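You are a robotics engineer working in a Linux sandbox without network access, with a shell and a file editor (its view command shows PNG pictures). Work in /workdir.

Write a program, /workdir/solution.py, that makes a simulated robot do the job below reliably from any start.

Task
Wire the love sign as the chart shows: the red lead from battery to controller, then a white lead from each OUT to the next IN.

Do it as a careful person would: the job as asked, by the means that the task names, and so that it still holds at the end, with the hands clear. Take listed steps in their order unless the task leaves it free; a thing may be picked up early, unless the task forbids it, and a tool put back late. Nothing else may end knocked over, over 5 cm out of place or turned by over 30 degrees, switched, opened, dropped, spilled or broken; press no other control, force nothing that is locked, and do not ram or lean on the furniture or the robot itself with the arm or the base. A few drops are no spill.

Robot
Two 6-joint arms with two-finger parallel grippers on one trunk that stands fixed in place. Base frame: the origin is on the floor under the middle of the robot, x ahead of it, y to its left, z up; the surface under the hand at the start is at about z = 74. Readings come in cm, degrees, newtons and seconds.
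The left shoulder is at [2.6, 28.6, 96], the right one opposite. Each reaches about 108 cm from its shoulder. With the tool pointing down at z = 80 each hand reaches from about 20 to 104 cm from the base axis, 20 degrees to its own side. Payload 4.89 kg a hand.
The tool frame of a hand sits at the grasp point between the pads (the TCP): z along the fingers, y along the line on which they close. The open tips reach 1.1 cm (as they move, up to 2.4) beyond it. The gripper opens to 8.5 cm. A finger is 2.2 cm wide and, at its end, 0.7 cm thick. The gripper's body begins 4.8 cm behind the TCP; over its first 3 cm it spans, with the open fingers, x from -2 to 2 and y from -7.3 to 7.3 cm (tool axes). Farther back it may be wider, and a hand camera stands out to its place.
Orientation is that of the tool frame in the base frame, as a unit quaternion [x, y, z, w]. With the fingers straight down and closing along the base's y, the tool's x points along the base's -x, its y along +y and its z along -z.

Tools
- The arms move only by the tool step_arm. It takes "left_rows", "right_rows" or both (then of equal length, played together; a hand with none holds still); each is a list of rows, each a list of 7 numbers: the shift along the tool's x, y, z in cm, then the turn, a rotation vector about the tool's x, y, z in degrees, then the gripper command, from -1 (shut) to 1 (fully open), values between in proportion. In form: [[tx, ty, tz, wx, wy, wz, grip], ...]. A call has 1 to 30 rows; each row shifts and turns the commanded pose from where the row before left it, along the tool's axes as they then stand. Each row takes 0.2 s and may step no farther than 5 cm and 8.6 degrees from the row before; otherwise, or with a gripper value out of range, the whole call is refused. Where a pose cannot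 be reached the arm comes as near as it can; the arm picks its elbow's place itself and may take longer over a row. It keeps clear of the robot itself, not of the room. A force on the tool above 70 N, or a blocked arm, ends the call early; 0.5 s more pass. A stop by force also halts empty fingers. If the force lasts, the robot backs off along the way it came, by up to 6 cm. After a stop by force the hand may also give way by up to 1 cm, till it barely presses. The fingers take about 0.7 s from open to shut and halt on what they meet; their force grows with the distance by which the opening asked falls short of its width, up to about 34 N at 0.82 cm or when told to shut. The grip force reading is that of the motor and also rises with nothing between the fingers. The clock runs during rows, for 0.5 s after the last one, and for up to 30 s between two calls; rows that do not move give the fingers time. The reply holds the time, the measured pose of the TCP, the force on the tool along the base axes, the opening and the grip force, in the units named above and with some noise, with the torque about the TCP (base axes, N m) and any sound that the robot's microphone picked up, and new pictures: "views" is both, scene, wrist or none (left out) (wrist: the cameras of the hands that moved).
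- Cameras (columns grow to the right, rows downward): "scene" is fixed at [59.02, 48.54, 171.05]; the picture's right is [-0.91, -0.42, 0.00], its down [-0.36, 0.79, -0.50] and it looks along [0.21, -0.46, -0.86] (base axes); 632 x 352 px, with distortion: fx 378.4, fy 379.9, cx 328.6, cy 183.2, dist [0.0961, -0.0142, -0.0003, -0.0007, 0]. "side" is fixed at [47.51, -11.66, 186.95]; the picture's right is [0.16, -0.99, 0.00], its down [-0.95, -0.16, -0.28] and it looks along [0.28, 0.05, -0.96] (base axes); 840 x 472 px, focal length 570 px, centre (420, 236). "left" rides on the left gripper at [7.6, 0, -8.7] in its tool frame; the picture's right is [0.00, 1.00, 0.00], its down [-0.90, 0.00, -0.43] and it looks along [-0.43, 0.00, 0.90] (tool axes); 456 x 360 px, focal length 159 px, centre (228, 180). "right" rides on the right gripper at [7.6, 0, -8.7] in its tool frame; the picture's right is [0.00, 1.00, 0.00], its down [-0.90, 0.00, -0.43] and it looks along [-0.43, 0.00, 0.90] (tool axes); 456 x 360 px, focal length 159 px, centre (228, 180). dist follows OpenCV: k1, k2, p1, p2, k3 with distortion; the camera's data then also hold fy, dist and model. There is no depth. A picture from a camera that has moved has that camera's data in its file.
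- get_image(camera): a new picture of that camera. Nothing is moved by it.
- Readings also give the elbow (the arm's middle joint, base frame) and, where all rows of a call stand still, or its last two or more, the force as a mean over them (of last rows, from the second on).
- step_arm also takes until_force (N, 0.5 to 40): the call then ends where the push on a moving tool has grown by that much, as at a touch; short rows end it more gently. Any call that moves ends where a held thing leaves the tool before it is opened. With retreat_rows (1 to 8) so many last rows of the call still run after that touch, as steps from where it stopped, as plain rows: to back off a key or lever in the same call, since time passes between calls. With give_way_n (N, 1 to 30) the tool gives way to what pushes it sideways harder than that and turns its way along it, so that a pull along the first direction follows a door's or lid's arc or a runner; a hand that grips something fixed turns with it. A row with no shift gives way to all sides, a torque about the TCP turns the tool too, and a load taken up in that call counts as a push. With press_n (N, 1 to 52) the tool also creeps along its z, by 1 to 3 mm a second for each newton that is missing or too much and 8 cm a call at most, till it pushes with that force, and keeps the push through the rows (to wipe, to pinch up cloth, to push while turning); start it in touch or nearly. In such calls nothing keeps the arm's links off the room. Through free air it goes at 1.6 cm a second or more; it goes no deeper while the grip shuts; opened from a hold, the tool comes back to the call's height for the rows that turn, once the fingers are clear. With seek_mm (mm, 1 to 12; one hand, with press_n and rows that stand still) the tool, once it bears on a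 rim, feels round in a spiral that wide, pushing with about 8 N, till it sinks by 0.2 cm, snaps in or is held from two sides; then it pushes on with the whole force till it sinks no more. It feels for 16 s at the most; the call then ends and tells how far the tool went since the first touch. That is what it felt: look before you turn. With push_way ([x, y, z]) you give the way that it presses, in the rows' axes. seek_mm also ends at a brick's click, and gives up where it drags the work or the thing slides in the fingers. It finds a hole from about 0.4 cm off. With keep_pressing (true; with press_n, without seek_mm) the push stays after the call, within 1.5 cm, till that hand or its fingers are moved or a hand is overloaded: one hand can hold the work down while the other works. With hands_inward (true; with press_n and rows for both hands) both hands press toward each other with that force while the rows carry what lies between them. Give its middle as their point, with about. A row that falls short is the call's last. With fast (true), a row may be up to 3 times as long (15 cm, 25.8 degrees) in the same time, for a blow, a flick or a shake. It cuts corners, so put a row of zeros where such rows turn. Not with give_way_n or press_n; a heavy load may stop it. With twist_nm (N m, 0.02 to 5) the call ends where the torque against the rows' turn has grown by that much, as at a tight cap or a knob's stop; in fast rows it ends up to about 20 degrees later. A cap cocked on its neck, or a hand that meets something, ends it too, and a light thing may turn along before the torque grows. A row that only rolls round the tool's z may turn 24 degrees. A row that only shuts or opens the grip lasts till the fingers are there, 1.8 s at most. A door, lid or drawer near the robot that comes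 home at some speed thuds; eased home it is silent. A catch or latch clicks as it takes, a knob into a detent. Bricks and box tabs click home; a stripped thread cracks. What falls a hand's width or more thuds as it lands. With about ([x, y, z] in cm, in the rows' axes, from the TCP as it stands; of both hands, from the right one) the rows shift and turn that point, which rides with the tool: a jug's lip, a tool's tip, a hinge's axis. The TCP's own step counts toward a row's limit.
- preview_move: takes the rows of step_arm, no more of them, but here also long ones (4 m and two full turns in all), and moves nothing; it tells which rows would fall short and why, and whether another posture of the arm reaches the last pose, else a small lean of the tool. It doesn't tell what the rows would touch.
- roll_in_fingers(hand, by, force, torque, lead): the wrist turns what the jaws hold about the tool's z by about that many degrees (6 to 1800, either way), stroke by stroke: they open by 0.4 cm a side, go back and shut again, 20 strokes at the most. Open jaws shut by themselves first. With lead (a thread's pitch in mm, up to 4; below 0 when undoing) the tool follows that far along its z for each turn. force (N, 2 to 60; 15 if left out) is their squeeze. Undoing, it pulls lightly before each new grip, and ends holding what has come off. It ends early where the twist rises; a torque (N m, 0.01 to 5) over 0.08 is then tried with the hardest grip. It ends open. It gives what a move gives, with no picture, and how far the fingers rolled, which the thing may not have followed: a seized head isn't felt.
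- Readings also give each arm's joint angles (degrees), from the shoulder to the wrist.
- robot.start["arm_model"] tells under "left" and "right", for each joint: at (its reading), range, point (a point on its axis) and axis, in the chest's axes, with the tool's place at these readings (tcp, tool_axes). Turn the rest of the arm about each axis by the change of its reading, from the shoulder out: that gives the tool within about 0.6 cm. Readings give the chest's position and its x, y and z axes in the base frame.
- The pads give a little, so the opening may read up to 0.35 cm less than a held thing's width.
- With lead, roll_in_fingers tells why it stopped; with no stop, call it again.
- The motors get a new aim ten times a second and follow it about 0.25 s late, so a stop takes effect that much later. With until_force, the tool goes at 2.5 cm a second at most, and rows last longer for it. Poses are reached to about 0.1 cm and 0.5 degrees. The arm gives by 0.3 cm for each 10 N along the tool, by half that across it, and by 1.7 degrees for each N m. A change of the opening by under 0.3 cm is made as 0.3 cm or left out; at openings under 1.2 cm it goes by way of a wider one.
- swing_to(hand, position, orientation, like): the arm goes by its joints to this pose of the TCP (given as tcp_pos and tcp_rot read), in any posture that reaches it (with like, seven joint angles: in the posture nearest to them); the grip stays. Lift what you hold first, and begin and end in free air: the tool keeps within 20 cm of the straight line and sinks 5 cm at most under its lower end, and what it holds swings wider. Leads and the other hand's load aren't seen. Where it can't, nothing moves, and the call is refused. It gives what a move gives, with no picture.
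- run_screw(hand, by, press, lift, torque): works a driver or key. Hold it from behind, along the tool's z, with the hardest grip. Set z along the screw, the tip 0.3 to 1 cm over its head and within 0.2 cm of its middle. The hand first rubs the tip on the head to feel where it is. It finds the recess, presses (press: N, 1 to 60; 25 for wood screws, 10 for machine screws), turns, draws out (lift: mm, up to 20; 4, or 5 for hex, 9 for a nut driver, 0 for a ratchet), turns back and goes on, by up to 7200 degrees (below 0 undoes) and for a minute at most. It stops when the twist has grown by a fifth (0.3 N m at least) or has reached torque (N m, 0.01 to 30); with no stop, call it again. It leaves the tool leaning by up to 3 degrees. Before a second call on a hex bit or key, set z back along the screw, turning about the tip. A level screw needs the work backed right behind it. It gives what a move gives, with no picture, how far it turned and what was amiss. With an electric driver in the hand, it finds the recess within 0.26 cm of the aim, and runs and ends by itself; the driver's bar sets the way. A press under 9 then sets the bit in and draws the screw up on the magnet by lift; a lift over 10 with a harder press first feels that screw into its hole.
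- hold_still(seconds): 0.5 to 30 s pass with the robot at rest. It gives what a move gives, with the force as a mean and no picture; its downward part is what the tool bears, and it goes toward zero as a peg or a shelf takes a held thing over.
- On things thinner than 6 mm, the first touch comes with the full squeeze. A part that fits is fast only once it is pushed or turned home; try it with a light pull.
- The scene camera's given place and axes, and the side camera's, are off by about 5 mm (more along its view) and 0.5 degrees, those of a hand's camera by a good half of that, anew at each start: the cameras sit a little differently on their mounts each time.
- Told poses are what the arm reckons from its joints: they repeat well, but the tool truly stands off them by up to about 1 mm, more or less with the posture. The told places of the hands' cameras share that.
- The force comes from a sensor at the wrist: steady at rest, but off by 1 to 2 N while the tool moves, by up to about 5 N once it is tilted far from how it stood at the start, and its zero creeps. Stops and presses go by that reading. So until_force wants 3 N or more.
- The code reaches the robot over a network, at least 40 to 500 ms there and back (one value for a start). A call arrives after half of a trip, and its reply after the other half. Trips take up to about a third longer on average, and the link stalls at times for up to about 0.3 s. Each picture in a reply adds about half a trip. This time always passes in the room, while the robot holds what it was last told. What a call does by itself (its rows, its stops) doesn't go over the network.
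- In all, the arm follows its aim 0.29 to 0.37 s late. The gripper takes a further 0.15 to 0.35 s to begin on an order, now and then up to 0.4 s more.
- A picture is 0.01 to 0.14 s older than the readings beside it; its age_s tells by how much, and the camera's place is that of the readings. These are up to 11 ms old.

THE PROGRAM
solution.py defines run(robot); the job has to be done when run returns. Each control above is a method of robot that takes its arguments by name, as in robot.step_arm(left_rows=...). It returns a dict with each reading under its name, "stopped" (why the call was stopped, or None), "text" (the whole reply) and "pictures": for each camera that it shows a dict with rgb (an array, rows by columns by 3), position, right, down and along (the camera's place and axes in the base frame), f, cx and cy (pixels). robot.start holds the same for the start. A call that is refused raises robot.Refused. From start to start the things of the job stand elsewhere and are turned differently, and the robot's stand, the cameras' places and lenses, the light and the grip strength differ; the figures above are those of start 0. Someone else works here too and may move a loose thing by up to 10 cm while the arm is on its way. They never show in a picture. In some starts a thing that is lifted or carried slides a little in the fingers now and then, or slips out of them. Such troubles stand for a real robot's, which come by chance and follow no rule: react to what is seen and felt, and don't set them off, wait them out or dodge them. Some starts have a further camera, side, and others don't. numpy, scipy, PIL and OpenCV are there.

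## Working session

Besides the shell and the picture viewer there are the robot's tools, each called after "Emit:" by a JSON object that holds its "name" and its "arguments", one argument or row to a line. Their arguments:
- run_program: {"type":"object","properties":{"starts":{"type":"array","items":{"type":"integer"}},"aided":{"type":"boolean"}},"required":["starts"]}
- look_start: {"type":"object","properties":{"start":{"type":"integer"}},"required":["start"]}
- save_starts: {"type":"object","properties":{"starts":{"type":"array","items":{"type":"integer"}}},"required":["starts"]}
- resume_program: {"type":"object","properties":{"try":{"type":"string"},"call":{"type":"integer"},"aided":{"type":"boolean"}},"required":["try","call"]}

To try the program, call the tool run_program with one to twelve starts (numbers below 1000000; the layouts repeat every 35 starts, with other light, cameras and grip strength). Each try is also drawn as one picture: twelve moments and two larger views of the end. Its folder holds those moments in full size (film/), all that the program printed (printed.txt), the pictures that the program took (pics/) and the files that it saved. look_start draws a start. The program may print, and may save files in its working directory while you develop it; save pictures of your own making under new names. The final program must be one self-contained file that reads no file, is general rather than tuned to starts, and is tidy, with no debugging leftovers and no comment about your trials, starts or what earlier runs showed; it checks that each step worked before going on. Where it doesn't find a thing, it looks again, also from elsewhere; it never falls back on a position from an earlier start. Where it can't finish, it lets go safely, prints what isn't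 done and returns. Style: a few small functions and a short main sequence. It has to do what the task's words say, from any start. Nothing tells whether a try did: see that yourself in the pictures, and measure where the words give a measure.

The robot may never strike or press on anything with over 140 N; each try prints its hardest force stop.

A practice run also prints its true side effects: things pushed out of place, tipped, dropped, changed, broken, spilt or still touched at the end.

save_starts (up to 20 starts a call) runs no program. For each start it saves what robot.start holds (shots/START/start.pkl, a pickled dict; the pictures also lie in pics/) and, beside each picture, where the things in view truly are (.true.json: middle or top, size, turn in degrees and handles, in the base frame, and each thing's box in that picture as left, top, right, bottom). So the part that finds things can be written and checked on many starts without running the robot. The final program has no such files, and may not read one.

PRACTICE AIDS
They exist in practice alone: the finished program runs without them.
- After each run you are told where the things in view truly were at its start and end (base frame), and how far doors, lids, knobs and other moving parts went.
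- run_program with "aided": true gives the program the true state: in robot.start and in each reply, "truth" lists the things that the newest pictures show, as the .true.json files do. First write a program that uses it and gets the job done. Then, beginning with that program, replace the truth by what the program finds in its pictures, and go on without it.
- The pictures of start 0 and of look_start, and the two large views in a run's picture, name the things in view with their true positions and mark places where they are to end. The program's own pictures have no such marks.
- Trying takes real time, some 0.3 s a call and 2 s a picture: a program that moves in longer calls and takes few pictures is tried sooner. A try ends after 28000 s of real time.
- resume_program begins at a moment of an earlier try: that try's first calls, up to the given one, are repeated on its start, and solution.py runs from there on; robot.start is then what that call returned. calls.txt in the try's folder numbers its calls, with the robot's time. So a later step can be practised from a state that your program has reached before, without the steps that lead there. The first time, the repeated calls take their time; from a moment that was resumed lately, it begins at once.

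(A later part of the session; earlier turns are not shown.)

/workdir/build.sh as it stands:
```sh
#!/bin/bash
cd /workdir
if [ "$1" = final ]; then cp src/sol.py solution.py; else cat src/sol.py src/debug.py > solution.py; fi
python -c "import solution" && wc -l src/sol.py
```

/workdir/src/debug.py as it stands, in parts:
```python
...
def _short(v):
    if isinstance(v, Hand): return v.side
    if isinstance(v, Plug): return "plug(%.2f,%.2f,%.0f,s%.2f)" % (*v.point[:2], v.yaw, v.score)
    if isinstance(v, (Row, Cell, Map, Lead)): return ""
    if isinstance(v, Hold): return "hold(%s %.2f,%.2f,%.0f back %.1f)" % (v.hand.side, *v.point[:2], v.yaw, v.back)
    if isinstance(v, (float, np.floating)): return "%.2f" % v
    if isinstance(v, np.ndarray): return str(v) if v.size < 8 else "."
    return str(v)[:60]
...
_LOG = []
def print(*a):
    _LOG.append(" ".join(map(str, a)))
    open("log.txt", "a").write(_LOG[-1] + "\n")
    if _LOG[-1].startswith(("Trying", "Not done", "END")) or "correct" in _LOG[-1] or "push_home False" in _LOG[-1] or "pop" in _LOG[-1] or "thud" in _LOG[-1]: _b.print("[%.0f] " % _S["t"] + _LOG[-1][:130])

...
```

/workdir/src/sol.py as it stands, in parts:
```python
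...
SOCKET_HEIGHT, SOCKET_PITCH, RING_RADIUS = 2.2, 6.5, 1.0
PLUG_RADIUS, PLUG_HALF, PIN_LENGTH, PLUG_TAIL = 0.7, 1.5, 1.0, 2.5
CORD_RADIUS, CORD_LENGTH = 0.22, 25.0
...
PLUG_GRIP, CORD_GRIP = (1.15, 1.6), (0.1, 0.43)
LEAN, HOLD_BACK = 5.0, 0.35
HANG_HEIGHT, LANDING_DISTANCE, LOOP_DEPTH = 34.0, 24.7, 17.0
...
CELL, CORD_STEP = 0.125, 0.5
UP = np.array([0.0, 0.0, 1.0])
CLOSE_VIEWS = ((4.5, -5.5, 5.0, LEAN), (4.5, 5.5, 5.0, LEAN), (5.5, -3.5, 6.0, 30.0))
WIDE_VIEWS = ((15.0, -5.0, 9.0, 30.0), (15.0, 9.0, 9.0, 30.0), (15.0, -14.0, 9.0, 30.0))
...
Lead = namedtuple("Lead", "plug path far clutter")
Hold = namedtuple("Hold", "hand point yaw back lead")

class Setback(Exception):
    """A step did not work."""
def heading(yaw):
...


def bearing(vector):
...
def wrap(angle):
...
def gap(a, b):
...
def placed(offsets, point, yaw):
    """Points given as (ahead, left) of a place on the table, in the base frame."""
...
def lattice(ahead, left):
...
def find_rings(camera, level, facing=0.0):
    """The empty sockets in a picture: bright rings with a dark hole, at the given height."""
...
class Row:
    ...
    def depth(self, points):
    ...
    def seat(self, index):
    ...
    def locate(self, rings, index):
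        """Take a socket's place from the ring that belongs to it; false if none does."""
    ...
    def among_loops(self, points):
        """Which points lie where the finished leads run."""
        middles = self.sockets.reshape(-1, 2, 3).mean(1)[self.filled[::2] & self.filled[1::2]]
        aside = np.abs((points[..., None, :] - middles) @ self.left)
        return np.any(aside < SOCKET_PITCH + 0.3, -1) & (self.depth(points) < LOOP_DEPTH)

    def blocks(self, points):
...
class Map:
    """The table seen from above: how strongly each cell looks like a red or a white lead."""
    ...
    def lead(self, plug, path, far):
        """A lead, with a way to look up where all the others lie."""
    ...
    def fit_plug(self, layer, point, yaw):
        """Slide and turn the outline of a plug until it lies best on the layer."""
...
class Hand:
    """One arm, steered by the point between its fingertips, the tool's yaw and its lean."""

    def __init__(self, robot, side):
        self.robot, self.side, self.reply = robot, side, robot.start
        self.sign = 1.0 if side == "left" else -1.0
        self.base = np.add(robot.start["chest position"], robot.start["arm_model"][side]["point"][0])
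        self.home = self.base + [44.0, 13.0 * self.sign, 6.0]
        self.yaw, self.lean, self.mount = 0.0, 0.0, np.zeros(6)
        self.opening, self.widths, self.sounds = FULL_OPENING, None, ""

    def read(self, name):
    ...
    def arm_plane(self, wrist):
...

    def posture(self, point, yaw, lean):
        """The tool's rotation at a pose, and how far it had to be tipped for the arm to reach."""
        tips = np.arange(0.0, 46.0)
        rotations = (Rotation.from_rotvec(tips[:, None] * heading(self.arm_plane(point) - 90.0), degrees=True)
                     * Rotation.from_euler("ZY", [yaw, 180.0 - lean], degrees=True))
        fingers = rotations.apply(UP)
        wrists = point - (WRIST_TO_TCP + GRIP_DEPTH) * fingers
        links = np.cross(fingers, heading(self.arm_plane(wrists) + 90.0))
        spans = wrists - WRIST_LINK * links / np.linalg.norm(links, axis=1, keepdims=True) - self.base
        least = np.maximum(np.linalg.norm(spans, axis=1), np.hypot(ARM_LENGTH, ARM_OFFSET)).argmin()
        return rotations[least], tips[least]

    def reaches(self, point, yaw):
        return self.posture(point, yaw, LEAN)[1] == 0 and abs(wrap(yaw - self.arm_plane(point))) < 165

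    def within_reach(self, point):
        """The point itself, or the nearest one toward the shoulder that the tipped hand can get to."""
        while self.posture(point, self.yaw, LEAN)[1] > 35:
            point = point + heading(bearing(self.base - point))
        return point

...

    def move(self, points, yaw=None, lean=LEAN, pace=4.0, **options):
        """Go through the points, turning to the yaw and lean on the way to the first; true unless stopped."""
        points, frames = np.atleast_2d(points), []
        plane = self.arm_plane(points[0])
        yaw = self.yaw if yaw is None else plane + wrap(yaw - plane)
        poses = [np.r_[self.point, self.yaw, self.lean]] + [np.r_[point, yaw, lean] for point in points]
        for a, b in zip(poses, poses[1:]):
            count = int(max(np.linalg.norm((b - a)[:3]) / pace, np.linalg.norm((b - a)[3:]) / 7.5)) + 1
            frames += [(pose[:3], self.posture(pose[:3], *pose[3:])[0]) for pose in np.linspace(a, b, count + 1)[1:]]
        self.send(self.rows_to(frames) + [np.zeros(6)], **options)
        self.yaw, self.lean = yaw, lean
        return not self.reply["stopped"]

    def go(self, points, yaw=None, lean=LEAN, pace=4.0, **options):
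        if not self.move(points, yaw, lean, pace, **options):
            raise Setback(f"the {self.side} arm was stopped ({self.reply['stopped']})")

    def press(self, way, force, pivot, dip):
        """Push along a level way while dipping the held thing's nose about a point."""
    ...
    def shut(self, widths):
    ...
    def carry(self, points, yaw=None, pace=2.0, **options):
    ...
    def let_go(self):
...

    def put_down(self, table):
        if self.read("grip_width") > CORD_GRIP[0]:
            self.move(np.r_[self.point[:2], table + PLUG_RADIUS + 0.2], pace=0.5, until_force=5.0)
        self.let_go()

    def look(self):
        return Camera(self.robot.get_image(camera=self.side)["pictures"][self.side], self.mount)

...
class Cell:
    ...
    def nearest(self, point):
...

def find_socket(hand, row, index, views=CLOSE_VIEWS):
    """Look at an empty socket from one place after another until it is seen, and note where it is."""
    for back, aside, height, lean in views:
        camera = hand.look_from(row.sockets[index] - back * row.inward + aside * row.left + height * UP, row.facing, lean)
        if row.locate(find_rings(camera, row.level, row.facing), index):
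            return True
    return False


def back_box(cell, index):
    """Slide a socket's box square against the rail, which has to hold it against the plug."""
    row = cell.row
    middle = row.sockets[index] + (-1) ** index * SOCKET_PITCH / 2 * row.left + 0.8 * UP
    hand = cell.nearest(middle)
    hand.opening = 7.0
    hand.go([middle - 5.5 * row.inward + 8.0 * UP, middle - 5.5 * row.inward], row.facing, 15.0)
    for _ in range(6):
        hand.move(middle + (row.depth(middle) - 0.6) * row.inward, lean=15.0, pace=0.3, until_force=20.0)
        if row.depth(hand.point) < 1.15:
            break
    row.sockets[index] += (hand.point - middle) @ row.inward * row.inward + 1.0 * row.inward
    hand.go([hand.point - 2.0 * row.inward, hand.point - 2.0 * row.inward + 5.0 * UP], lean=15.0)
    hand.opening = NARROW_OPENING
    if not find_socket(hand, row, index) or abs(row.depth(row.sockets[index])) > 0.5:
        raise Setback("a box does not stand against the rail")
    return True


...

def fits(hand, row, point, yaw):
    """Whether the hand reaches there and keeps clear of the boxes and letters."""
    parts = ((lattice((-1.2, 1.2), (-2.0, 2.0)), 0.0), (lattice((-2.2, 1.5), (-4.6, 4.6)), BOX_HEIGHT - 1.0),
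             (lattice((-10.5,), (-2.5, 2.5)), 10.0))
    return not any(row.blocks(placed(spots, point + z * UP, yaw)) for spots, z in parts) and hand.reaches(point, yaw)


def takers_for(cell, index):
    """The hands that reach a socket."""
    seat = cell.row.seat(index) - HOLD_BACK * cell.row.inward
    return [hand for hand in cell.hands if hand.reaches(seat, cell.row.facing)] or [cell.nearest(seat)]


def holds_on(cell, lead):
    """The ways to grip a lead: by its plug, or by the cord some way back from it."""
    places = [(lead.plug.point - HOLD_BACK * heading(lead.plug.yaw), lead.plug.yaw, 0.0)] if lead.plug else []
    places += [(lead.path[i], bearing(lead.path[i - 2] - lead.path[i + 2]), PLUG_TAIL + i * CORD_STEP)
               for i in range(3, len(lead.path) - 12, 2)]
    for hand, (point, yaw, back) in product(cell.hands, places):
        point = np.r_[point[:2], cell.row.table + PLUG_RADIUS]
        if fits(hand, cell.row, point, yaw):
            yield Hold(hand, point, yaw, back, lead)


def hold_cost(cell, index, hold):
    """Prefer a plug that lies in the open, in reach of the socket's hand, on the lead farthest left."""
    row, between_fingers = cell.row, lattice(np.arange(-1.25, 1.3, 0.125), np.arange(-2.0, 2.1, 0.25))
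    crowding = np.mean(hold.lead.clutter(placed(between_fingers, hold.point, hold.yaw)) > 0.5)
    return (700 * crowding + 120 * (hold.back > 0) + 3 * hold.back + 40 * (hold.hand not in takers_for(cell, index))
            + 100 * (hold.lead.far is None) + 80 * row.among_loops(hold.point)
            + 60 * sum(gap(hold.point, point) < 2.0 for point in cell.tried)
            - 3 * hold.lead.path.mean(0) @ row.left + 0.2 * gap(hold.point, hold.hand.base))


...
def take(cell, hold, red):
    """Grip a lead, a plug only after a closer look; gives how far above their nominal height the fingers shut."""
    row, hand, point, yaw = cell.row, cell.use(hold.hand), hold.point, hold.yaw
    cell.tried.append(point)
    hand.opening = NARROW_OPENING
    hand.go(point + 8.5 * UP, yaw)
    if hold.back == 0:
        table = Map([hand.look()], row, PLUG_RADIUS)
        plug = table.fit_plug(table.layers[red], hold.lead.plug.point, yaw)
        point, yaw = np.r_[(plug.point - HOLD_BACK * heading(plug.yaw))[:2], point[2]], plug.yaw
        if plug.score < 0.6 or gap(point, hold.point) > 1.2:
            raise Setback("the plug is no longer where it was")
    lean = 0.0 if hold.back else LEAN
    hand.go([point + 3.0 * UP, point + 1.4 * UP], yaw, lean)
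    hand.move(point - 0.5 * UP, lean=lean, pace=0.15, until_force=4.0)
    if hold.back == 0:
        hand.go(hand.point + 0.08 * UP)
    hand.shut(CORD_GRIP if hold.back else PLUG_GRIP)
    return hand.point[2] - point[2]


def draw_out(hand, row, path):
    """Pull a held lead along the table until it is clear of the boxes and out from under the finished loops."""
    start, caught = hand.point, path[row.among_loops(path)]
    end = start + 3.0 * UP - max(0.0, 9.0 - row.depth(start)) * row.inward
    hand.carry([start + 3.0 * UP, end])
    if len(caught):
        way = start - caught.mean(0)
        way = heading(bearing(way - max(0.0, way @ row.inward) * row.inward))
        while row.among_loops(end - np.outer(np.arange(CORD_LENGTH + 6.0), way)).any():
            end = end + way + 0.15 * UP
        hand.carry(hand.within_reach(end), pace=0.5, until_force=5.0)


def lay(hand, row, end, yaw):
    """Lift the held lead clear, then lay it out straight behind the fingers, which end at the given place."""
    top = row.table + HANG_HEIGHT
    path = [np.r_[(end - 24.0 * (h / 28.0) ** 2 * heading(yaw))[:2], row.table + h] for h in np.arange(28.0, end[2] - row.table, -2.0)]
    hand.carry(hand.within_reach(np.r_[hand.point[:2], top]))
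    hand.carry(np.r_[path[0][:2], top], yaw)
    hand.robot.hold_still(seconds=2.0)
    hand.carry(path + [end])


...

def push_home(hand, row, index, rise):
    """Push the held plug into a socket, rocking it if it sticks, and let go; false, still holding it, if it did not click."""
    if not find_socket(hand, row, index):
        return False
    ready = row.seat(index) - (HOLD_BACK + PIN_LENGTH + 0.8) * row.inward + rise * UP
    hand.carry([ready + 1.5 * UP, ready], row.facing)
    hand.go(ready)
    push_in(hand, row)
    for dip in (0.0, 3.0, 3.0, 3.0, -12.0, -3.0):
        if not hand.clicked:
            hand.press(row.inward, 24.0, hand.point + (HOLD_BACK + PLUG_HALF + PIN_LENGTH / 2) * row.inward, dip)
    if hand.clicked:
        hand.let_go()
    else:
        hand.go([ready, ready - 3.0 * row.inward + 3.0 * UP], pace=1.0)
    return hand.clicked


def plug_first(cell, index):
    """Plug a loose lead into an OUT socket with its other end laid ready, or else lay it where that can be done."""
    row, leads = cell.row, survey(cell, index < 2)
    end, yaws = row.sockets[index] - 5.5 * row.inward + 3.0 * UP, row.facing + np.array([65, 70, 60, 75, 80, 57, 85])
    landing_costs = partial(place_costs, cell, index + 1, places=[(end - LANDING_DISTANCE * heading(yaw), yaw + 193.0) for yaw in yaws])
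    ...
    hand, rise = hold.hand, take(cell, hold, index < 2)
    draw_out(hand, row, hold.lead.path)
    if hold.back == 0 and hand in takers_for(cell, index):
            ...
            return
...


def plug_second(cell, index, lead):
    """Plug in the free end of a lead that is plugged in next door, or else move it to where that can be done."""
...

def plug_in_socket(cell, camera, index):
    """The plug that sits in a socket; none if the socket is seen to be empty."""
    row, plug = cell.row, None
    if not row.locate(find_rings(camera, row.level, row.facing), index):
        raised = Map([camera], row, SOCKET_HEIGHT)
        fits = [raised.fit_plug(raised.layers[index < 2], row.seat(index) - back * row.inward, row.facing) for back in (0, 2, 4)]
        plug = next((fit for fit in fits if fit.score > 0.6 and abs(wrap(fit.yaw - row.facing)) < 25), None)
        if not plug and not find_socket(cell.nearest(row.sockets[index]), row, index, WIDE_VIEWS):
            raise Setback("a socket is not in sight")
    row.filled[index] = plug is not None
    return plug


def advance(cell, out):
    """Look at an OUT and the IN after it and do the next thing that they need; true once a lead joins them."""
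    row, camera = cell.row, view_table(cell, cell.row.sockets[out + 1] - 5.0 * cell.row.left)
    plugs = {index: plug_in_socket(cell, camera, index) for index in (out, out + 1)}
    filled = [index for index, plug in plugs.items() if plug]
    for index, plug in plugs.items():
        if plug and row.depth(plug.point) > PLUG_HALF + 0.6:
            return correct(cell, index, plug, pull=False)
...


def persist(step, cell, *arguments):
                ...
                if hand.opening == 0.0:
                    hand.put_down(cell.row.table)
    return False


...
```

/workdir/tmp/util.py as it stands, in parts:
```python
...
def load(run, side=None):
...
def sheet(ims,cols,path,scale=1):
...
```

```bash
cd /workdir && cat > tmp/ed.py <<'E'
class Ed:
    def __init__(s,p='/workdir/src/sol.py'): s.p=p; s.t=open(p).read()
    def rep(s,a,b,n=1):
        assert s.t.count(a)==n,(s.t.count(a),a); s.t=s.t.replace(a,b)
    def between(s,a,b,new):
        i=s.t.index(a); j=s.t.index(b,i) if b else len(s.t); s.t=s.t[:i]+new+s.t[j:]
    def save(s): open(s.p,'w').write(s.t)
E
python - <<'E'
import sys; sys.path.insert(0,'tmp')
from ed import Ed
e=Ed()
e.rep('np.any(aside < SOCKET_PITCH + 0.3, -1)','np.any(aside < 5.0, -1)')
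e.between('def draw_out(','def lay(','''def draw_out(hand, row, lead):
    """Pull a held lead along the table until it is clear of the boxes and out from under the finished loops."""
    touched = lead.clutter(placed(lattice((-0.75, 0.0, 0.75), (-0.75, 0.0, 0.75)), lead.path[:, None], 0.0)).max(1) > 0.5
    start, caught = hand.point, lead.path[touched & row.among_loops(lead.path)]
    end = start + 3.0 * UP - max(0.0, 9.0 - row.depth(start)) * row.inward
    hand.carry([start + 3.0 * UP, end])
    if len(caught):
        way = start - caught.mean(0)
        way = heading(bearing(way - max(0.0, way @ row.inward) * row.inward))
        while row.among_loops(end - np.outer(np.arange(CORD_LENGTH + 9.0), way)).any():
            end = end + way + 0.15 * UP
        hand.carry(hand.within_reach(end), pace=0.5, until_force=5.0)


''')
e.rep('draw_out(hand, row, hold.lead.path)','draw_out(hand, row, hold.lead)')
e.rep('if plug.score < 0.6 or gap(point, hold.point) > 1.2:','if plug.score < 0.3 or gap(point, hold.point) > 1.2:')
e.between('def push_home(','def plug_first(','''def push_home(hand, row, index, rise):
    """Push the held plug into a socket, rocking it if it sticks, and let go; false, still holding it, if it did not click."""
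    if not find_socket(hand, row, index, CLOSE_VIEWS):
        return False
    ready = row.seat(index) - (HOLD_BACK + PIN_LENGTH + 0.8) * row.inward + (rise + PLUG_SAG) * UP
    hand.carry(ready + 1.5 * UP, row.facing)
    for lift in (0.0, 0.25, -0.25):
        hand.carry(ready + lift * UP)
        hand.go(ready + lift * UP)
        push_in(hand, row)
        for dip in (0.0, 3.0, 3.0, -9.0):
            if not hand.clicked:
                hand.press(row.inward, 24.0, hand.point + (HOLD_BACK + PLUG_HALF + PIN_LENGTH / 2) * row.inward, dip)
        if hand.clicked:
            row.filled[index] = True
            hand.let_go()
            return True
    hand.go([ready, ready - 3.0 * row.inward + 3.0 * UP], pace=1.0)
    return False


''')
e.rep('LEAN, HOLD_BACK = 5.0, 0.35','LEAN, HOLD_BACK, PLUG_SAG = 5.0, 0.35, 0.12')
e.rep('def find_socket(hand, row, index, views=CLOSE_VIEWS):','def find_socket(hand, row, index, views):')
e.rep('if not find_socket(hand, row, index) or abs','if not find_socket(hand, row, index, CLOSE_VIEWS) or abs')
e.between('def plug_in_socket(','def advance(','''def plug_in_socket(cell, camera, index):
    """The plug that sits in a socket; none if the socket is seen to be empty."""
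    row, plug = cell.row, None
    if row.filled[index]:
        raised = Map([camera], row, SOCKET_HEIGHT)
        fits = [raised.fit_plug(raised.layers[index < 2], row.seat(index) - back * row.inward, row.facing) for back in (0, 2, 4)]
        plug = next((fit for fit in fits if fit.score > 0.6 and abs(wrap(fit.yaw - row.facing)) < 25), None)
    if plug and row.depth(plug.point) < HOME_DEPTH:
        return plug
    if (row.locate(find_rings(camera, row.level, row.facing), index)
            or find_socket(cell.nearest(row.sockets[index]), row, index, WIDE_VIEWS + (() if plug else CLOSE_VIEWS))):
        row.filled[index] = False
        return None
    if not plug:
        raise Setback("a socket is not in sight")
    return plug


''')
e.rep('row.depth(plug.point) > PLUG_HALF + 0.6','row.depth(plug.point) >= HOME_DEPTH')
e.rep('PLUG_RADIUS, PLUG_HALF, PIN_LENGTH, PLUG_TAIL = 0.7, 1.5, 1.0, 2.5','PLUG_RADIUS, PLUG_HALF, PIN_LENGTH, PLUG_TAIL, HOME_DEPTH = 0.7, 1.5, 1.0, 2.5, 2.1')
e.save()
d=Ed('/workdir/src/debug.py')
d.t+='''
_pi = push_in
def push_in(hand, row):
    if "truth" in hand.robot.start:
        r = hand.robot.get_image(camera=hand.side)
        print("     TRUE", hand.side, [(np.round(np.array(t["centre"]) - hand.point, 2).tolist(), t["centre"][2], t["centre"][1], t.get("tilt")) for t in r.get("truth", []) if "plug" in t["name"] and gap(np.array(t["centre"]), hand.point) < 2])
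    _pi(hand, row)
'''
d.save()
E
./build.sh
```

```text
797 src/sol.py
```

Emit:
{"name": "run_program", "arguments": {
  "starts": [28,29,30,31,32,33,34],
  "aided": true
}}

```text
start 28: the program ran to its end; ended at 722 s after 368 calls; force stops 0; side effects: none; picture: runs/021_start28/film.png
truly, at the start (base frame, cm): red lead middle [82.0, 22.3, 74.4]; red plug middle [86.3, 36.6, 74.7], turned -19.0 degrees; red plug middle [76.6, 8.3, 74.7], turned 163.0 degrees; white lead middle [79.1, 12.6, 74.3]; white plug middle [79.0, 27.5, 74.7], turned -178.0 degrees; white plug middle [80.3, -2.3, 74.7], turned 2.0 degrees; white lead middle [65.8, 15.7, 74.3]; white plug middle [69.2, 30.2, 74.7], turned -15.0 degrees; white plug middle [61.4, 1.4, 74.7], turned 165.0 degrees; white lead middle [65.1, -28.6, 74.4]; white plug middle [65.6, -13.7, 74.7], turned -180.0 degrees; white plug middle [65.7, -43.5, 74.7], turned 0.0 degrees; white lead middle [79.3, -28.4, 74.3]; white plug middle [77.9, -13.5, 74.7], turned 4.0 degrees; white plug middle [79.7, -43.3, 74.7], turned -176.0 degrees; neon v letter middle [89.3, -29.5, 82.1], turned -90.0 degrees
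truly, at the end (base frame, cm): red lead middle [75.2, 15.9, 75.2]; red plug middle [83.5, 19.2, 76.3], turned -91.0 degrees; red plug middle [83.5, 12.7, 76.3], turned -91.0 degrees; white lead middle [75.4, -9.7, 75.1]; white plug middle [83.5, -6.7, 76.3], turned 73.0 degrees; white plug middle [83.5, -13.2, 76.3], turned -91.0 degrees; white lead middle [75.3, 3.0, 75.2]; white plug middle [83.5, 6.2, 76.3], turned -90.0 degrees; white plug middle [83.5, -0.3, 76.3], turned -91.0 degrees; white lead middle [75.2, -23.0, 75.2]; white plug middle [83.5, -26.2, 76.3], turned 89.0 degrees; white plug middle [83.5, -19.7, 76.3], turned 90.0 degrees; white lead middle [75.3, -36.0, 75.1]; white plug middle [83.5, -39.5, 76.3], turned 80.0 degrees; white plug middle [83.5, -32.7, 76.3], turned -91.0 degrees
[722] END sim 722 s real 369 s calls 368

start 29: the program ran to its end; ended at 841 s after 376 calls; force stops 0; side effects: none; picture: runs/021_start29/film.png
truly, at the start (base frame, cm): red lead middle [76.5, 5.0, 74.4]; red plug middle [73.4, 19.7, 74.7], turned 10.0 degrees; red plug middle [78.5, -9.8, 74.7], turned -170.0 degrees; white lead middle [71.1, 14.0, 74.4]; white plug middle [72.8, 28.8, 74.7], turned 175.0 degrees; white plug middle [70.4, -1.0, 74.7], turned -4.0 degrees; white lead middle [63.4, 19.9, 74.3]; white plug middle [64.1, 34.8, 74.7], turned -5.0 degrees; white plug middle [61.7, 5.0, 74.7], turned 175.0 degrees; white lead middle [78.7, -33.3, 74.4]; white plug middle [78.7, -18.4, 74.7], turned -178.0 degrees; white plug middle [79.6, -48.2, 74.7], turned 2.0 degrees; white lead middle [64.7, -22.6, 74.3]; white plug middle [59.8, -8.5, 74.7], turned 17.0 degrees; white plug middle [68.6, -37.0, 74.7],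 turned -163.0 degrees; neon o letter middle [89.3, -16.5, 82.2], turned -90.0 degrees
truly, at the end (base frame, cm): red lead middle [75.5, 15.8, 75.1]; red plug middle [83.5, 12.7, 76.3], turned 89.0 degrees; red plug middle [83.5, 19.2, 76.3], turned -90.0 degrees; white lead middle [75.4, -9.7, 75.1]; white plug middle [83.5, -6.8, 76.3], turned 98.0 degrees; white plug middle [83.5, -13.3, 76.3], turned -90.0 degrees; white lead middle [75.3, 2.8, 75.2]; white plug middle [83.5, 6.2, 76.3], turned -90.0 degrees; white plug middle [83.5, -0.3, 76.3], turned -89.0 degrees; white lead middle [75.3, -36.0, 75.3]; white plug middle [83.5, -39.8, 76.3], turned 90.0 degrees; white plug middle [83.5, -32.8, 76.3], turned 91.0 degrees; white lead middle [75.3, -23.0, 75.3]; white plug middle [83.5, -19.7, 76.3], turned -92.0 degrees; white plug middle [83.5, -26.3, 76.3], turned -89.0 degrees
[185] Trying again: the fingers do not hold the lead
[205] Trying again: the fingers do not hold the lead
[841] END sim 841 s real 396 s calls 376

start 30: the program ran to its end; ended at 695 s after 350 calls; force stops 0; side effects: none; picture: runs/021_start30/film.png
truly, at the start (base frame, cm): red lead middle [76.1, 15.8, 74.4]; red plug middle [75.1, 30.7, 74.7], turned 2.0 degrees; red plug middle [76.1, 0.9, 74.7], turned -178.0 degrees; white lead middle [72.4, 30.1, 74.4]; white plug middle [72.1, 45.0, 74.7], turned -177.0 degrees; white plug middle [73.6, 15.2, 74.7], turned 3.0 degrees; white lead middle [64.7, 16.7, 74.3]; white plug middle [64.8, 31.6, 74.7], turned -2.0 degrees; white plug middle [63.6, 1.8, 74.7], turned 178.0 degrees; white lead middle [79.6, -21.0, 74.4]; white plug middle [79.1, -6.0, 74.7], turned -176.0 degrees; white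 plug middle [81.2, -35.8, 74.7], turned 4.0 degrees; white lead middle [71.1, -17.0, 74.3]; white plug middle [70.3, -2.0, 74.7], turned 1.0 degrees; white plug middle [70.8, -31.9, 74.7], turned -179.0 degrees; sign battery middle [89.2, 27.5, 76.6], turned -90.0 degrees
truly, at the end (base frame, cm): red lead middle [75.3, 21.7, 75.2]; red plug middle [83.5, 24.3, 76.3], turned -90.0 degrees; red plug middle [83.5, 17.8, 76.3], turned -90.0 degrees; white lead middle [75.4, 8.4, 75.1]; white plug middle [83.5, 11.3, 76.3], turned 89.0 degrees; white plug middle [83.5, 4.8, 76.3], turned -91.0 degrees; white lead middle [75.3, -5.3, 75.4]; white plug middle [83.5, -1.7, 76.3], turned -92.0 degrees; white plug middle [83.5, -8.2, 76.4], turned -85.0 degrees; white lead middle [75.4, -30.5, 75.2]; white plug middle [83.5, -27.7, 76.3], turned 89.0 degrees; white plug middle [83.5, -34.2, 76.3], turned -80.0 degrees; white lead middle [75.3, -17.8, 75.1]; white plug middle [83.5, -21.2, 76.3], turned -89.0 degrees; white plug middle [83.5, -14.7, 76.3], turned -90.0 degrees
[695] END sim 695 s real 360 s calls 350

start 31: the program ran to its end; ended at 968 s after 631 calls; force stops 0; side effects: none; picture: runs/021_start31/film.png
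truly, at the start (base frame, cm): red lead middle [81.6, 12.9, 74.4]; red plug middle [82.0, 27.9, 74.7], turned -3.0 degrees; red plug middle [80.2, -1.9, 74.7], turned 177.0 degrees; white lead middle [73.1, 23.5, 74.4]; white plug middle [74.5, 38.4, 74.7], turned 177.0 degrees; white plug middle [72.8, 8.6, 74.7], turned -3.0 degrees; white lead middle [65.3, 12.7, 74.3]; white plug middle [63.7, 27.5, 74.7], turned 4.0 degrees; white plug middle [66.0, -2.2, 74.7], turned -176.0 degrees; white lead middle [70.4, -24.9, 74.4]; white plug middle [76.9, -11.5, 74.7], turned 156.0 degrees; white plug middle [64.8, -38.8, 74.7], turned -24.0 degrees; white lead middle [59.2, -18.1, 74.3]; white plug middle [59.4, -3.2, 74.7], turned -3.0 degrees; white plug middle [58.0, -33.0, 74.7], turned 177.0 degrees; neon v letter middle [89.3, -24.5, 82.1], turned -90.0 degrees
truly, at the end (base frame, cm): red lead middle [81.6, 12.9, 74.4]; red plug middle [82.0, 27.9, 74.7], turned -3.0 degrees; red plug middle [80.2, -1.9, 74.7], turned 177.0 degrees; white lead middle [73.1, 23.5, 74.4]; white plug middle [74.5, 38.4, 74.7], turned 177.0 degrees; white plug middle [72.8, 8.6, 74.7], turned -3.0 degrees; white lead middle [65.3, 12.7, 74.3]; white plug middle [63.7, 27.5, 74.7], turned 4.0 degrees; white plug middle [66.0, -2.2, 74.7], turned -176.0 degrees; white lead middle [70.4, -24.9, 74.4]; white plug middle [76.9, -11.5, 74.7], turned 156.0 degrees; white plug middle [64.8, -38.8, 74.7], turned -24.0 degrees; white lead middle [59.2, -18.1, 74.3]; white plug middle [59.4, -3.2, 74.7], turned -3.0 degrees; white plug middle [58.0, -33.0, 74.7], turned 177.0 degrees
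[98] Trying again: no lead lies where it can be taken
[124] Trying again: no lead lies where it can be taken
[159] Trying again: no lead lies where it can be taken
[187] Trying again: no lead lies where it can be taken
[218] Trying again: no lead lies where it can be taken
[248] Trying again: no lead lies where it can be taken
[278] Trying again: no lead lies where it can be taken
[309] Trying again: no lead lies where it can be taken
[344] Trying again: no lead lies where it can be taken
[374] Trying again: no lead lies where it can be taken
[408] Trying again: no lead lies where it can be taken
[443] Trying again: no lead lies where it can be taken
[481] Trying again: no lead lies where it can be taken
[518] Trying again: no lead lies where it can be taken
[549] Trying again: no lead lies where it can be taken
[579] Trying again: no lead lies where it can be taken
[610] Trying again: no lead lies where it can be taken
[642] Trying again: no lead lies where it can be taken
[670] Trying again: no lead lies where it can be taken
[708] Trying again: no lead lies where it can be taken
[739] Trying again: no lead lies where it can be taken
[772] Trying again: no lead lies where it can be taken
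[803] Trying again: no lead lies where it can be taken
[832] Trying again: no lead lies where it can be taken
[866] Trying again: no lead lies where it can be taken
[897] Trying again: no lead lies where it can be taken
[932] Trying again: no lead lies where it can be taken
[963] Trying again: no lead lies where it can be taken
[968] Not done: the lead from battery to controller
[968] Not done: the lead from controller to l
[968] Not done: the lead from l to o
[968] Not done: the lead from o to v
[968] Not done: the lead from v to e
[968] END sim 968 s real 351 s calls 631

start 32: the program ran to its end; ended at 771 s after 358 calls; force stops 0; side effects: none; picture: runs/021_start32/film.png
truly, at the start (base frame, cm): red lead middle [82.0, 21.7, 74.4]; red plug middle [78.3, 36.1, 74.7], turned 13.0 degrees; red plug middle [84.8, 7.0, 74.7], turned -167.0 degrees; white lead middle [74.1, 16.0, 74.4]; white plug middle [74.3, 30.9, 74.7], turned -179.0 degrees; white plug middle [75.0, 1.1, 74.7], turned 1.0 degrees; white lead middle [70.0, 2.9, 74.3]; white plug middle [70.8, 17.8, 74.7], turned -5.0 degrees; white plug middle [68.3, -11.9, 74.7], turned 175.0 degrees; white lead middle [79.1, -37.7, 74.5]; white plug middle [70.8, -25.7, 74.7], turned -127.0 degrees; white plug middle [82.9, -51.9, 74.7], turned 6.0 degrees; white lead middle [79.4, -27.0, 74.3]; white plug middle [79.6, -12.1, 74.7], turned -3.0 degrees; white plug middle [78.1, -41.9, 74.7], turned 177.0 degrees
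truly, at the end (base frame, cm): red lead middle [80.3, 16.0, 75.2]; red plug middle [88.5, 19.6, 76.3], turned -90.0 degrees; red plug middle [88.5, 12.7, 76.3], turned -90.0 degrees; white lead middle [80.4, 3.3, 75.1]; white plug middle [88.5, 6.2, 76.3], turned 89.0 degrees; white plug middle [88.5, -0.2, 76.3], turned -94.0 degrees; white lead middle [80.3, -10.1, 75.2]; white plug middle [88.5, -13.3, 76.3], turned 97.0 degrees; white plug middle [88.5, -6.7, 76.3], turned -90.0 degrees; white lead middle [80.4, -35.7, 75.2]; white plug middle [88.5, -32.7, 76.3], turned -90.0 degrees; white plug middle [88.5, -39.2, 76.3], turned -90.0 degrees; white lead middle [80.3, -23.4, 75.2]; white plug middle [88.5, -26.2, 76.3], turned 90.0 degrees; white plug middle [88.5, -19.7, 76.3], turned 82.0 degrees
[771] END sim 771 s real 374 s calls 358

start 33: the program ran to its end; ended at 717 s after 392 calls; force stops 0; side effects: none; picture: runs/021_start33/film.png
truly, at the start (base frame, cm): red lead middle [81.0, 15.3, 74.4]; red plug middle [78.1, 29.9, 74.7], turned 9.0 degrees; red plug middle [83.0, 0.5, 74.7], turned -170.0 degrees; white lead middle [78.0, 33.5, 74.4]; white plug middle [83.3, 47.4, 74.7], turned 161.0 degrees; white plug middle [73.8, 19.2, 74.7], turned -18.0 degrees; white lead middle [68.9, 24.6, 74.3]; white plug middle [66.9, 39.4, 74.7], turned 6.0 degrees; white plug middle [69.9, 9.7, 74.7], turned -174.0 degrees; white lead middle [79.1, -21.0, 74.4]; white plug middle [78.8, -6.1, 74.7], turned -177.0 degrees; white plug middle [80.4, -35.9, 74.7], turned 3.0 degrees; white lead middle [74.1, -22.6, 74.3]; white plug middle [73.4, -7.7, 74.7], turned 1.0 degrees; white plug middle [73.8, -37.5, 74.7], turned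 -179.0 degrees
truly, at the end (base frame, cm): red lead middle [80.4, 25.8, 75.1]; red plug middle [88.5, 22.7, 76.3], turned 90.0 degrees; red plug middle [88.5, 29.7, 76.3], turned -90.0 degrees; white lead middle [80.2, 13.2, 75.2]; white plug middle [88.5, 9.7, 76.3], turned 88.0 degrees; white plug middle [88.5, 16.2, 76.3], turned 90.0 degrees; white lead middle [80.3, 0.0, 75.2]; white plug middle [88.5, 3.2, 76.3], turned -88.0 degrees; white plug middle [88.5, -3.3, 76.3], turned -90.0 degrees; white lead middle [80.3, -12.8, 75.2]; white plug middle [88.5, -16.3, 76.3], turned 90.0 degrees; white plug middle [88.5, -9.7, 76.3], turned -93.0 degrees; white lead middle [80.3, -26.2, 75.1]; white plug middle [88.5, -29.8, 76.3], turned 88.0 degrees; white plug middle [88.5, -22.8, 76.3], turned -90.0 degrees
[277] Trying again: the fingers do not hold the lead
[294] Trying again: the fingers do not hold the lead
[717] END sim 717 s real 362 s calls 392

start 34: the program ran to its end; ended at 1405 s after 741 calls; force stops 0; side effects: none; picture: runs/021_start34/film.png
truly, at the start (base frame, cm): red lead middle [77.4, 17.4, 74.4]; red plug middle [78.4, 32.2, 74.7], turned -6.0 degrees; red plug middle [75.4, 2.6, 74.7], turned 174.0 degrees; white lead middle [69.5, 26.4, 74.4]; white plug middle [69.0, 41.3, 74.7], turned -177.0 degrees; white plug middle [71.2, 11.5, 74.7], turned 0.0 degrees; white lead middle [71.0, 16.0, 74.3]; white plug middle [75.6, 30.1, 74.7], turned -31.0 degrees; white plug middle [69.8, 1.2, 74.7], turned -178.0 degrees; white lead middle [74.8, -30.5, 74.4]; white plug middle [74.8, -15.5, 74.7], turned -178.0 degrees; white plug middle [75.7, -45.4, 74.7], turned 2.0 degrees; white lead middle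 [81.3, -26.3, 74.3]; white plug middle [80.3, -11.4, 74.7], turned 2.0 degrees; white plug middle [81.4, -41.2, 74.7], turned -178.0 degrees; neon v letter middle [89.3, -24.5, 82.1], turned -90.0 degrees
truly, at the end (base frame, cm): red lead middle [75.5, 21.1, 75.1]; red plug middle [83.5, 17.7, 76.3], turned 89.0 degrees; red plug middle [83.5, 25.3, 76.3], turned -91.0 degrees; white lead middle [75.4, 8.4, 75.1]; white plug middle [83.5, 11.2, 76.3], turned 88.0 degrees; white plug middle [83.5, 4.7, 76.3], turned -90.0 degrees; white lead middle [75.3, -4.9, 75.2]; white plug middle [83.5, -1.7, 76.3], turned -89.0 degrees; white plug middle [83.5, -8.2, 76.3], turned -90.0 degrees; white lead middle [75.2, -17.7, 75.3]; white plug middle [83.5, -21.2, 76.3], turned 90.0 degrees; white plug middle [83.5, -14.7, 76.3], turned 92.0 degrees; white lead middle [81.3, -26.3, 74.3]; white plug middle [80.3, -11.4, 74.7], turned 2.0 degrees; white plug middle [81.4, -41.2, 74.7], turned -178.0 degrees
[625] Trying again: no lead lies where it can be taken
[653] Trying again: no lead lies where it can be taken
[681] Trying again: no lead lies where it can be taken
[709] Trying again: no lead lies where it can be taken
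[737] Trying again: no lead lies where it can be taken
[765] Trying again: no lead lies where it can be taken
[793] Trying again: no lead lies where it can be taken
[821] Trying again: no lead lies where it can be taken
[849] Trying again: no lead lies where it can be taken
[877] Trying again: no lead lies where it can be taken
[905] Trying again: no lead lies where it can be taken
[933] Trying again: no lead lies where it can be taken
[961] Trying again: no lead lies where it can be taken
[989] Trying again: no lead lies where it can be taken
[1034] Trying again: no lead lies where it can be taken
[1062] Trying again: no lead lies where it can be taken
[1090] Trying again: no lead lies where it can be taken
[1118] Trying again: no lead lies where it can be taken
[1146] Trying again: no lead lies where it can be taken
[1173] Trying again: no lead lies where it can be taken
[1201] Trying again: no lead lies where it can be taken
[1229] Trying again: no lead lies where it can be taken
[1257] Trying again: no lead lies where it can be taken
[1285] Trying again: no lead lies where it can be taken
[1313] Trying again: no lead lies where it can be taken
[1341] Trying again: no lead lies where it can be taken
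[1371] Trying again: no lead lies where it can be taken
[1399] Trying again: no lead lies where it can be taken
[1404] Not done: the lead from v to e
[1404] END sim 1404 s real 592 s calls 741
```

```bash
cd /workdir && python tmp/stat.py 021 2>/dev/null | cut -c1-150; python - <<'E'
import re,glob,numpy as np
rows=[]
for d in sorted(glob.glob('/workdir/runs/021_*')):
    t=open(d+'/log.txt').read()
    o=[]
    for i,rise,sy,side,dx,dy,dz,z,y,tilt in re.findall(r'push_home \w+  (\d) (\S+)\n +socket \d \[ *\S+ +(\S+).*\n +TRUE (\w+) \[\(\[(\S+), (\S+), (\S+)\], (\S+), (\S+), (\S+)\)',t):
        rows.append((int(i)%2,float(dx),float(dy),float(z),float(tilt))); o.append(f'{z}/{tilt}')
    print(d[-7:],*o)
r=np.array(rows)
for k in (0,1): print(k,r[r[:,0]==k].mean(0).round(2),r[r[:,0]==k].std(0).round(2))
E
for s in 29 33; do grep -B7 "do not hold" runs/021_start$s/log.txt | grep "take\|send\|map" | cut -c1-170; done
cd tmp; cat > t5.py <<'E'
from retrace import *
P=load('/workdir/runs/021_start31'); p=P[30]
r,d,a=np.array([0,1,0.]),np.array([-.9,0,-.43]),np.array([-.43,0,.9]); d/=np.linalg.norm(d); a/=np.linalg.norm(a)
ims=[]
for x in (0.0,1.5):
    Z,Y=np.mgrid[-7:3.5:.025,-7:7:.025]; Q=np.stack([0*Z+x,Y,Z],-1)-[7.6,0,-8.7]
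    px=np.stack([p['cx']+p['f']*(Q@r)/(Q@a),p['cy']+p['f']*(Q@d)/(Q@a)],-1).astype(np.float32)
    im=cv2.remap(p['rgb'],px,None,cv2.INTER_CUBIC); im=cv2.convertScaleAbs(im,alpha=1.5)
    for k in range(0,560,40): cv2.line(im,(k,0),(k,420),(255,255,0) if k==280 else (0,150,255),1)
    for h in range(0,9): y=int((2.47-h+7)/.025); cv2.line(im,(0,y),(560,y),(0,150,255),1); cv2.putText(im,str(h),(2,y),0,.5,(255,0,0))
    ims.append(im)
sheet(ims,2,'a.png')
E
python t5.py
```

```text
021_start28 takes lllrlrrrrr sends 1111111111 looks 1111211112112121 rise 0.05 short 0 land [0, 3, 3, 0, 0]
021_start29 takes lllLllrlrrrrr sends 1111111111 looks 111111111111 rise 0.03 short 0 land [15, 5, 13, 0, 0]
021_start30 takes lllrlrrrrr sends 1111111111 looks 111111111111 rise 0.07 short 0 land [32, 50, 40, 0, 0]
start28 76.4/90 76.4/90 76.3/90 76.3/91 76.3/90 76.3/90 76.3/90 76.3/90 76.3/89 76.3/90
start29 76.3/90 76.3/90 76.3/90 76.3/90 76.4/90 76.3/90 76.4/90 76.3/90 76.3/90 76.3/90
start30 76.3/90 76.3/90 76.4/91 76.3/90 76.3/90 76.3/90 76.3/90 76.4/90 76.3/90 76.3/89
start31
start32 76.2/90 76.3/90 76.3/90 76.3/90 76.3/90 76.4/89 76.4/90 76.3/90 76.3/91 76.4/90
start33 76.3/90 76.3/89 76.2/89 76.3/90 76.3/91 76.2/90 76.3/90 76.3/90 76.3/90 76.3/90
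start34 76.3/91 76.4/90 76.4/90 76.3/90 76.3/92 76.4/91 76.3/92 76.5/92
0 [0.000e+00 3.400e-01 1.000e-02 7.631e+01 9.021e+01] [0.   0.14 0.04 0.05 0.66]
1 [1.000e+00 2.800e-01 2.000e-02 7.632e+01 9.003e+01] [0.   0.11 0.05 0.06 0.56]
     map02 (72.02,-3.85,-96,s0.82)
[173 c82] take  hold(left 72.05,-3.50,-96 back 0.0) True
     send left [72.1  -3.48 75.96] F [ 0.2 -0.5  1.2] w 2.44 touch 
     send left [72.08 -3.5  76.06] F [ 0.1 -0.3  0.1] w 0.0  
     map03 (71.99,-3.84,-95,s0.83)
[193 c92] take  hold(left 72.02,-3.49,-95 back 0.0) True
     send left [72.12 -3.45 75.95] F [ 0.1 -0.1  2.3] w 2.4 touch 
     send left [72.09 -3.43 76.01] F [-0.1  0.3  0.8] w 0.0  
     map05 (78.77,-6.46,94,s0.91) (71.56,-5.59,-104,s0.90) (73.36,-8.13,91,s0.90) (69.64,9.56,-86,s0.87) (80.42,-36.39,-86,s0.87) (66.99,38.23,96,s0.68)
[267 c145] take  hold(left 71.65,-5.25,-104 back 0.0) False
     send left [71.62 -5.23 75.9 ] F [0.2 1.  1.1] w 2.38 touch 
     send left [71.63 -5.18 76.07] F [0.7 0.6 2.9] w 0.0  
     map06 (78.79,-6.43,94,s0.91) (71.71,-5.52,-104,s0.90) (69.67,9.57,-86,s0.88) (80.47,-36.69,-86,s0.87) (73.82,-38.01,-89,s0.85) (73.42,-8.03,88,s0.84)
[284 c155] take  hold(left 71.79,-5.18,-104 back 0.0) False
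     send left [71.72 -5.27 75.93] F [0.8 0.8 1. ] w 2.42 touch 
     send left [71.74 -5.24 76.09] F [0.6 0.6 3.4] w 0.0  
```

View /workdir/tmp/a.png

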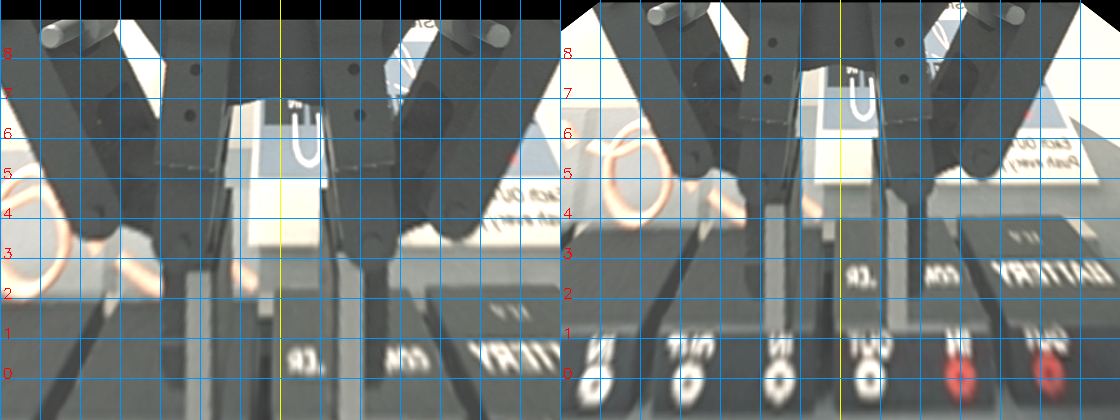

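```bash
cd /workdir && python - <<'E'
import sys; sys.path.insert(0,'tmp')
from ed import Ed
e=Ed()
e.rep('Hold = namedtuple("Hold", "hand point yaw back lead")','Hold = namedtuple("Hold", "hand point yaw roll back lead")')
e.rep('''CLOSE_VIEWS = (''','''GRIPPER_CORNERS = np.array([(x, side * y, z) for side in (-1, 1) for x in (-1.3, 1.3) for y, z in ((2.0, 0.6), (2.4, -4.0), (4.0, -4.4), (4.6, -5.6))]
                           + [(10.5, -2.5, -10.0), (10.5, 2.5, -10.0)])
CLOSE_VIEWS = (''')
e.rep('"""One arm, steered by the point between its fingertips, the tool\'s yaw and its lean."""','"""One arm, steered by the point between its fingertips and the tool\'s yaw, forward lean and sideways roll."""')
e.rep('self.yaw, self.lean, self.mount = 0.0, 0.0, np.zeros(6)','self.yaw, self.lean, self.roll, self.mount = 0.0, 0.0, 0.0, np.zeros(6)')
e.rep('def posture(self, point, yaw, lean):','def posture(self, point, yaw, lean=LEAN, roll=0.0):')
e.rep('Rotation.from_euler("ZY", [yaw, 180.0 - lean], degrees=True)','Rotation.from_euler("ZXY", [yaw, roll, 180.0 - lean], degrees=True)')
e.between('    def reaches(self','    def within_reach','''    def reaches(self, point, yaw, roll=0.0):
        return self.posture(point, yaw, LEAN, roll)[1] == 0 and abs(wrap(yaw - self.arm_plane(point))) < 165

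''')
e.rep('self.posture(point, self.yaw, LEAN)[1] > 35','self.posture(point, self.yaw)[1] > 35')
e.rep('def move(self, points, yaw=None, lean=LEAN, pace=4.0, **options):','def move(self, points, yaw=None, lean=LEAN, roll=0.0, pace=4.0, **options):')
e.rep('turning to the yaw and lean on the way','turning the tool on the way')
e.rep('poses = [np.r_[self.point, self.yaw, self.lean]] + [np.r_[point, yaw, lean] for point in points]','poses = [np.r_[self.point, self.yaw, self.lean, self.roll]] + [np.r_[point, yaw, lean, roll] for point in points]')
e.rep('self.yaw, self.lean = yaw, lean','self.yaw, self.lean, self.roll = yaw, lean, roll')
e.rep('''    def go(self, points, yaw=None, lean=LEAN, pace=4.0, **options):
        if not self.move(points, yaw, lean, pace, **options):''','''    def go(self, points, *angles, **options):
        if not self.move(points, *angles, **options):''')
e.between('    def put_down(self','    def look(self','''    def put_down(self, row):
        if self.read("grip_width") > CORD_GRIP[0]:
            point = self.point + max(0.0, row.depth(self.point) - 24.0) * row.inward
            self.move([point, np.r_[point[:2], row.table + PLUG_RADIUS + 0.2]], pace=0.5, until_force=5.0)
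        self.let_go()

''')
e.rep('hand.put_down(cell.row.table)','hand.put_down(cell.row)')
e.between('def fits(','def takers_for','''def fits(hand, row, point, yaw, roll=0.0):
    """Whether the hand reaches there and keeps clear of the boxes and letters."""
    return hand.reaches(point, yaw, roll) and not row.blocks(point + hand.posture(point, yaw, LEAN, roll)[0].apply(GRIPPER_CORNERS))


''')
e.between('def holds_on(','def hold_cost','''def holds_on(cell, lead):
    """The ways to grip a lead: by its plug, upright or rolled away from the boxes, or by the cord some way back from it."""
    places = [(lead.path[i], bearing(lead.path[i - 2] - lead.path[i + 2]), 0.0, PLUG_TAIL + i * CORD_STEP)
              for i in range(3, len(lead.path) - 12, 2)]
    if lead.plug:
        places += [(lead.plug.point - HOLD_BACK * heading(lead.plug.yaw), lead.plug.yaw, roll, 0.0) for roll in (0.0, 10.0, -10.0)]
    for hand, (point, yaw, roll, back) in product(cell.hands, places):
        point = np.r_[point[:2], cell.row.table + PLUG_RADIUS]
        if fits(hand, cell.row, point, yaw, roll):
            yield Hold(hand, point, yaw, roll, back, lead)


''')
e.rep('''+ 100 * (hold.lead.far is None) + 80 * row.among_loops(hold.point)
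            + 60 * sum''','''+ 5 * abs(hold.roll) + 100 * (hold.lead.far is None) + 80 * row.among_loops(hold.point)
            + 150 * sum''')
e.between('    lean = 0.0 if hold.back else LEAN','    hand.shut(CORD_GRIP','''    angles = yaw, 0.0 if hold.back else LEAN, hold.roll
    hand.go([point + 3.0 * UP, point + 1.4 * UP], *angles)
    hand.move(point - 0.5 * UP, *angles, pace=0.15, until_force=4.0)
    if hold.back == 0 and hold.roll == 0:
        hand.go(hand.point + 0.08 * UP)
''')
e.save()
d=Ed('/workdir/src/debug.py')
d.rep('back %.1f)" % (v.hand.side, *v.point[:2], v.yaw, v.back)','back %.1f roll %.0f)" % (v.hand.side, *v.point[:2], v.yaw, v.back, v.roll)')
d.rep('''    if _LOG[-1].startswith(("Trying", "Not done", "END"))''','''    if _LOG[-1].startswith("Trying") and _LOG.count(_LOG[-1]) > 3: return
    if _LOG[-1].startswith(("Trying", "Not done", "END"))''')
d.save()
E
./build.sh; sed -i 's/max(map(float,re.findall(r.-> take (\\S+).,t)))/max([0]+list(map(float,re.findall(r"-> take (\\S+)",t))))/' tmp/stat.py; grep -n "hand.go\|\.go(\|hand.move\|self.move" src/sol.py | cut -c1-170; python - <<'E'
import re,glob,numpy as np
R=[]
for d in sorted(glob.glob('/workdir/runs/017_*')+glob.glob('/workdir/runs/021_*')+glob.glob('/workdir/runs/012_*')):
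    t=open(d+'/log.txt').read()
    for m in re.finditer(r'\] lay (\w+)  \[ *(\S+) +(\S+) +79\S* *\] (\S+)\n(?:(?!\] lay|plug_first).*\n)*?.*plug_second.*\n.*take  hold\(\w+ (\S+),(\S+),(\S+) back 0.0',t):
        x,y,phi,px,py,pyaw=map(float,m.groups()[1:]); v=np.array([x-px,y-py]); 
        R.append((phi,np.linalg.norm(v)+.35,np.degrees(np.arctan2(v[1],v[0]))-phi,(pyaw-phi)%360))
R=np.array(R)
for p in (57,60,65,70,75,80,85):
    r=R[abs(R[:,0]-p)<1.2]; print(p,len(r),np.median(r,0).round(1),r.std(0).round(1))
E
```

```text
799 src/sol.py
397:        if not self.move(points, *angles, **options):
416:        self.go(points, yaw, pace=pace, **options)
422:        self.move(self.point + 7.0 * UP)
427:            self.move([point, np.r_[point[:2], row.table + PLUG_RADIUS + 0.2]], pace=0.5, until_force=5.0)
434:        self.go(point, yaw, lean)
443:            self.move(np.r_[self.point[:2], max(self.point[2], self.home[2] - 14.0)], lean=self.lean)
444:            self.move(self.home, 0.0)
517:    hand.go([middle - 5.5 * row.inward + 8.0 * UP, middle - 5.5 * row.inward], row.facing, 15.0)
519:        hand.move(middle + (row.depth(middle) - 0.6) * row.inward, lean=15.0, pace=0.3, until_force=20.0)
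523:    hand.go([hand.point - 2.0 * row.inward, hand.point - 2.0 * row.inward + 5.0 * UP], lean=15.0)
622:    hand.go(point + 8.5 * UP, yaw)
630:    hand.go([point + 3.0 * UP, point + 1.4 * UP], *angles)
631:    hand.move(point - 0.5 * UP, *angles, pace=0.15, until_force=4.0)
633:        hand.go(hand.point + 0.08 * UP)
663:    hand.move(hand.point + (row.depth(hand.point) - PLUG_HALF - HOLD_BACK + 1.2) * row.inward, pace=0.15, until_force=22.0)
674:        hand.go(ready + lift * UP)
683:    hand.go([ready, ready - 3.0 * row.inward + 3.0 * UP], pace=1.0)
727:    hand.go([point + 6.0 * UP, point], row.facing)
57 9 [5.70e+01 2.53e+01 1.00e-01 1.90e+02] [0.1 0.3 2.1 6.5]
60 11 [ 60.   25.2  -1.3 197. ] [0.1 0.3 2.7 5.5]
65 58 [ 65.   25.   -3.  190.6] [0.1 0.3 3.  7.2]
70 24 [ 70.   24.7  -2.2 193.6] [0.1 0.4 4.9 4.7]
75 7 [ 75.   24.6  -5.6 191. ] [0.1 0.2 3.3 7.1]
80 12 [ 80.   24.8  -1.4 198.5] [0.1 0.3 2.3 5.9]
85 14 [ 85.   24.4  -3.3 194.6] [ 0.1  0.4 10.3 15.4]
```

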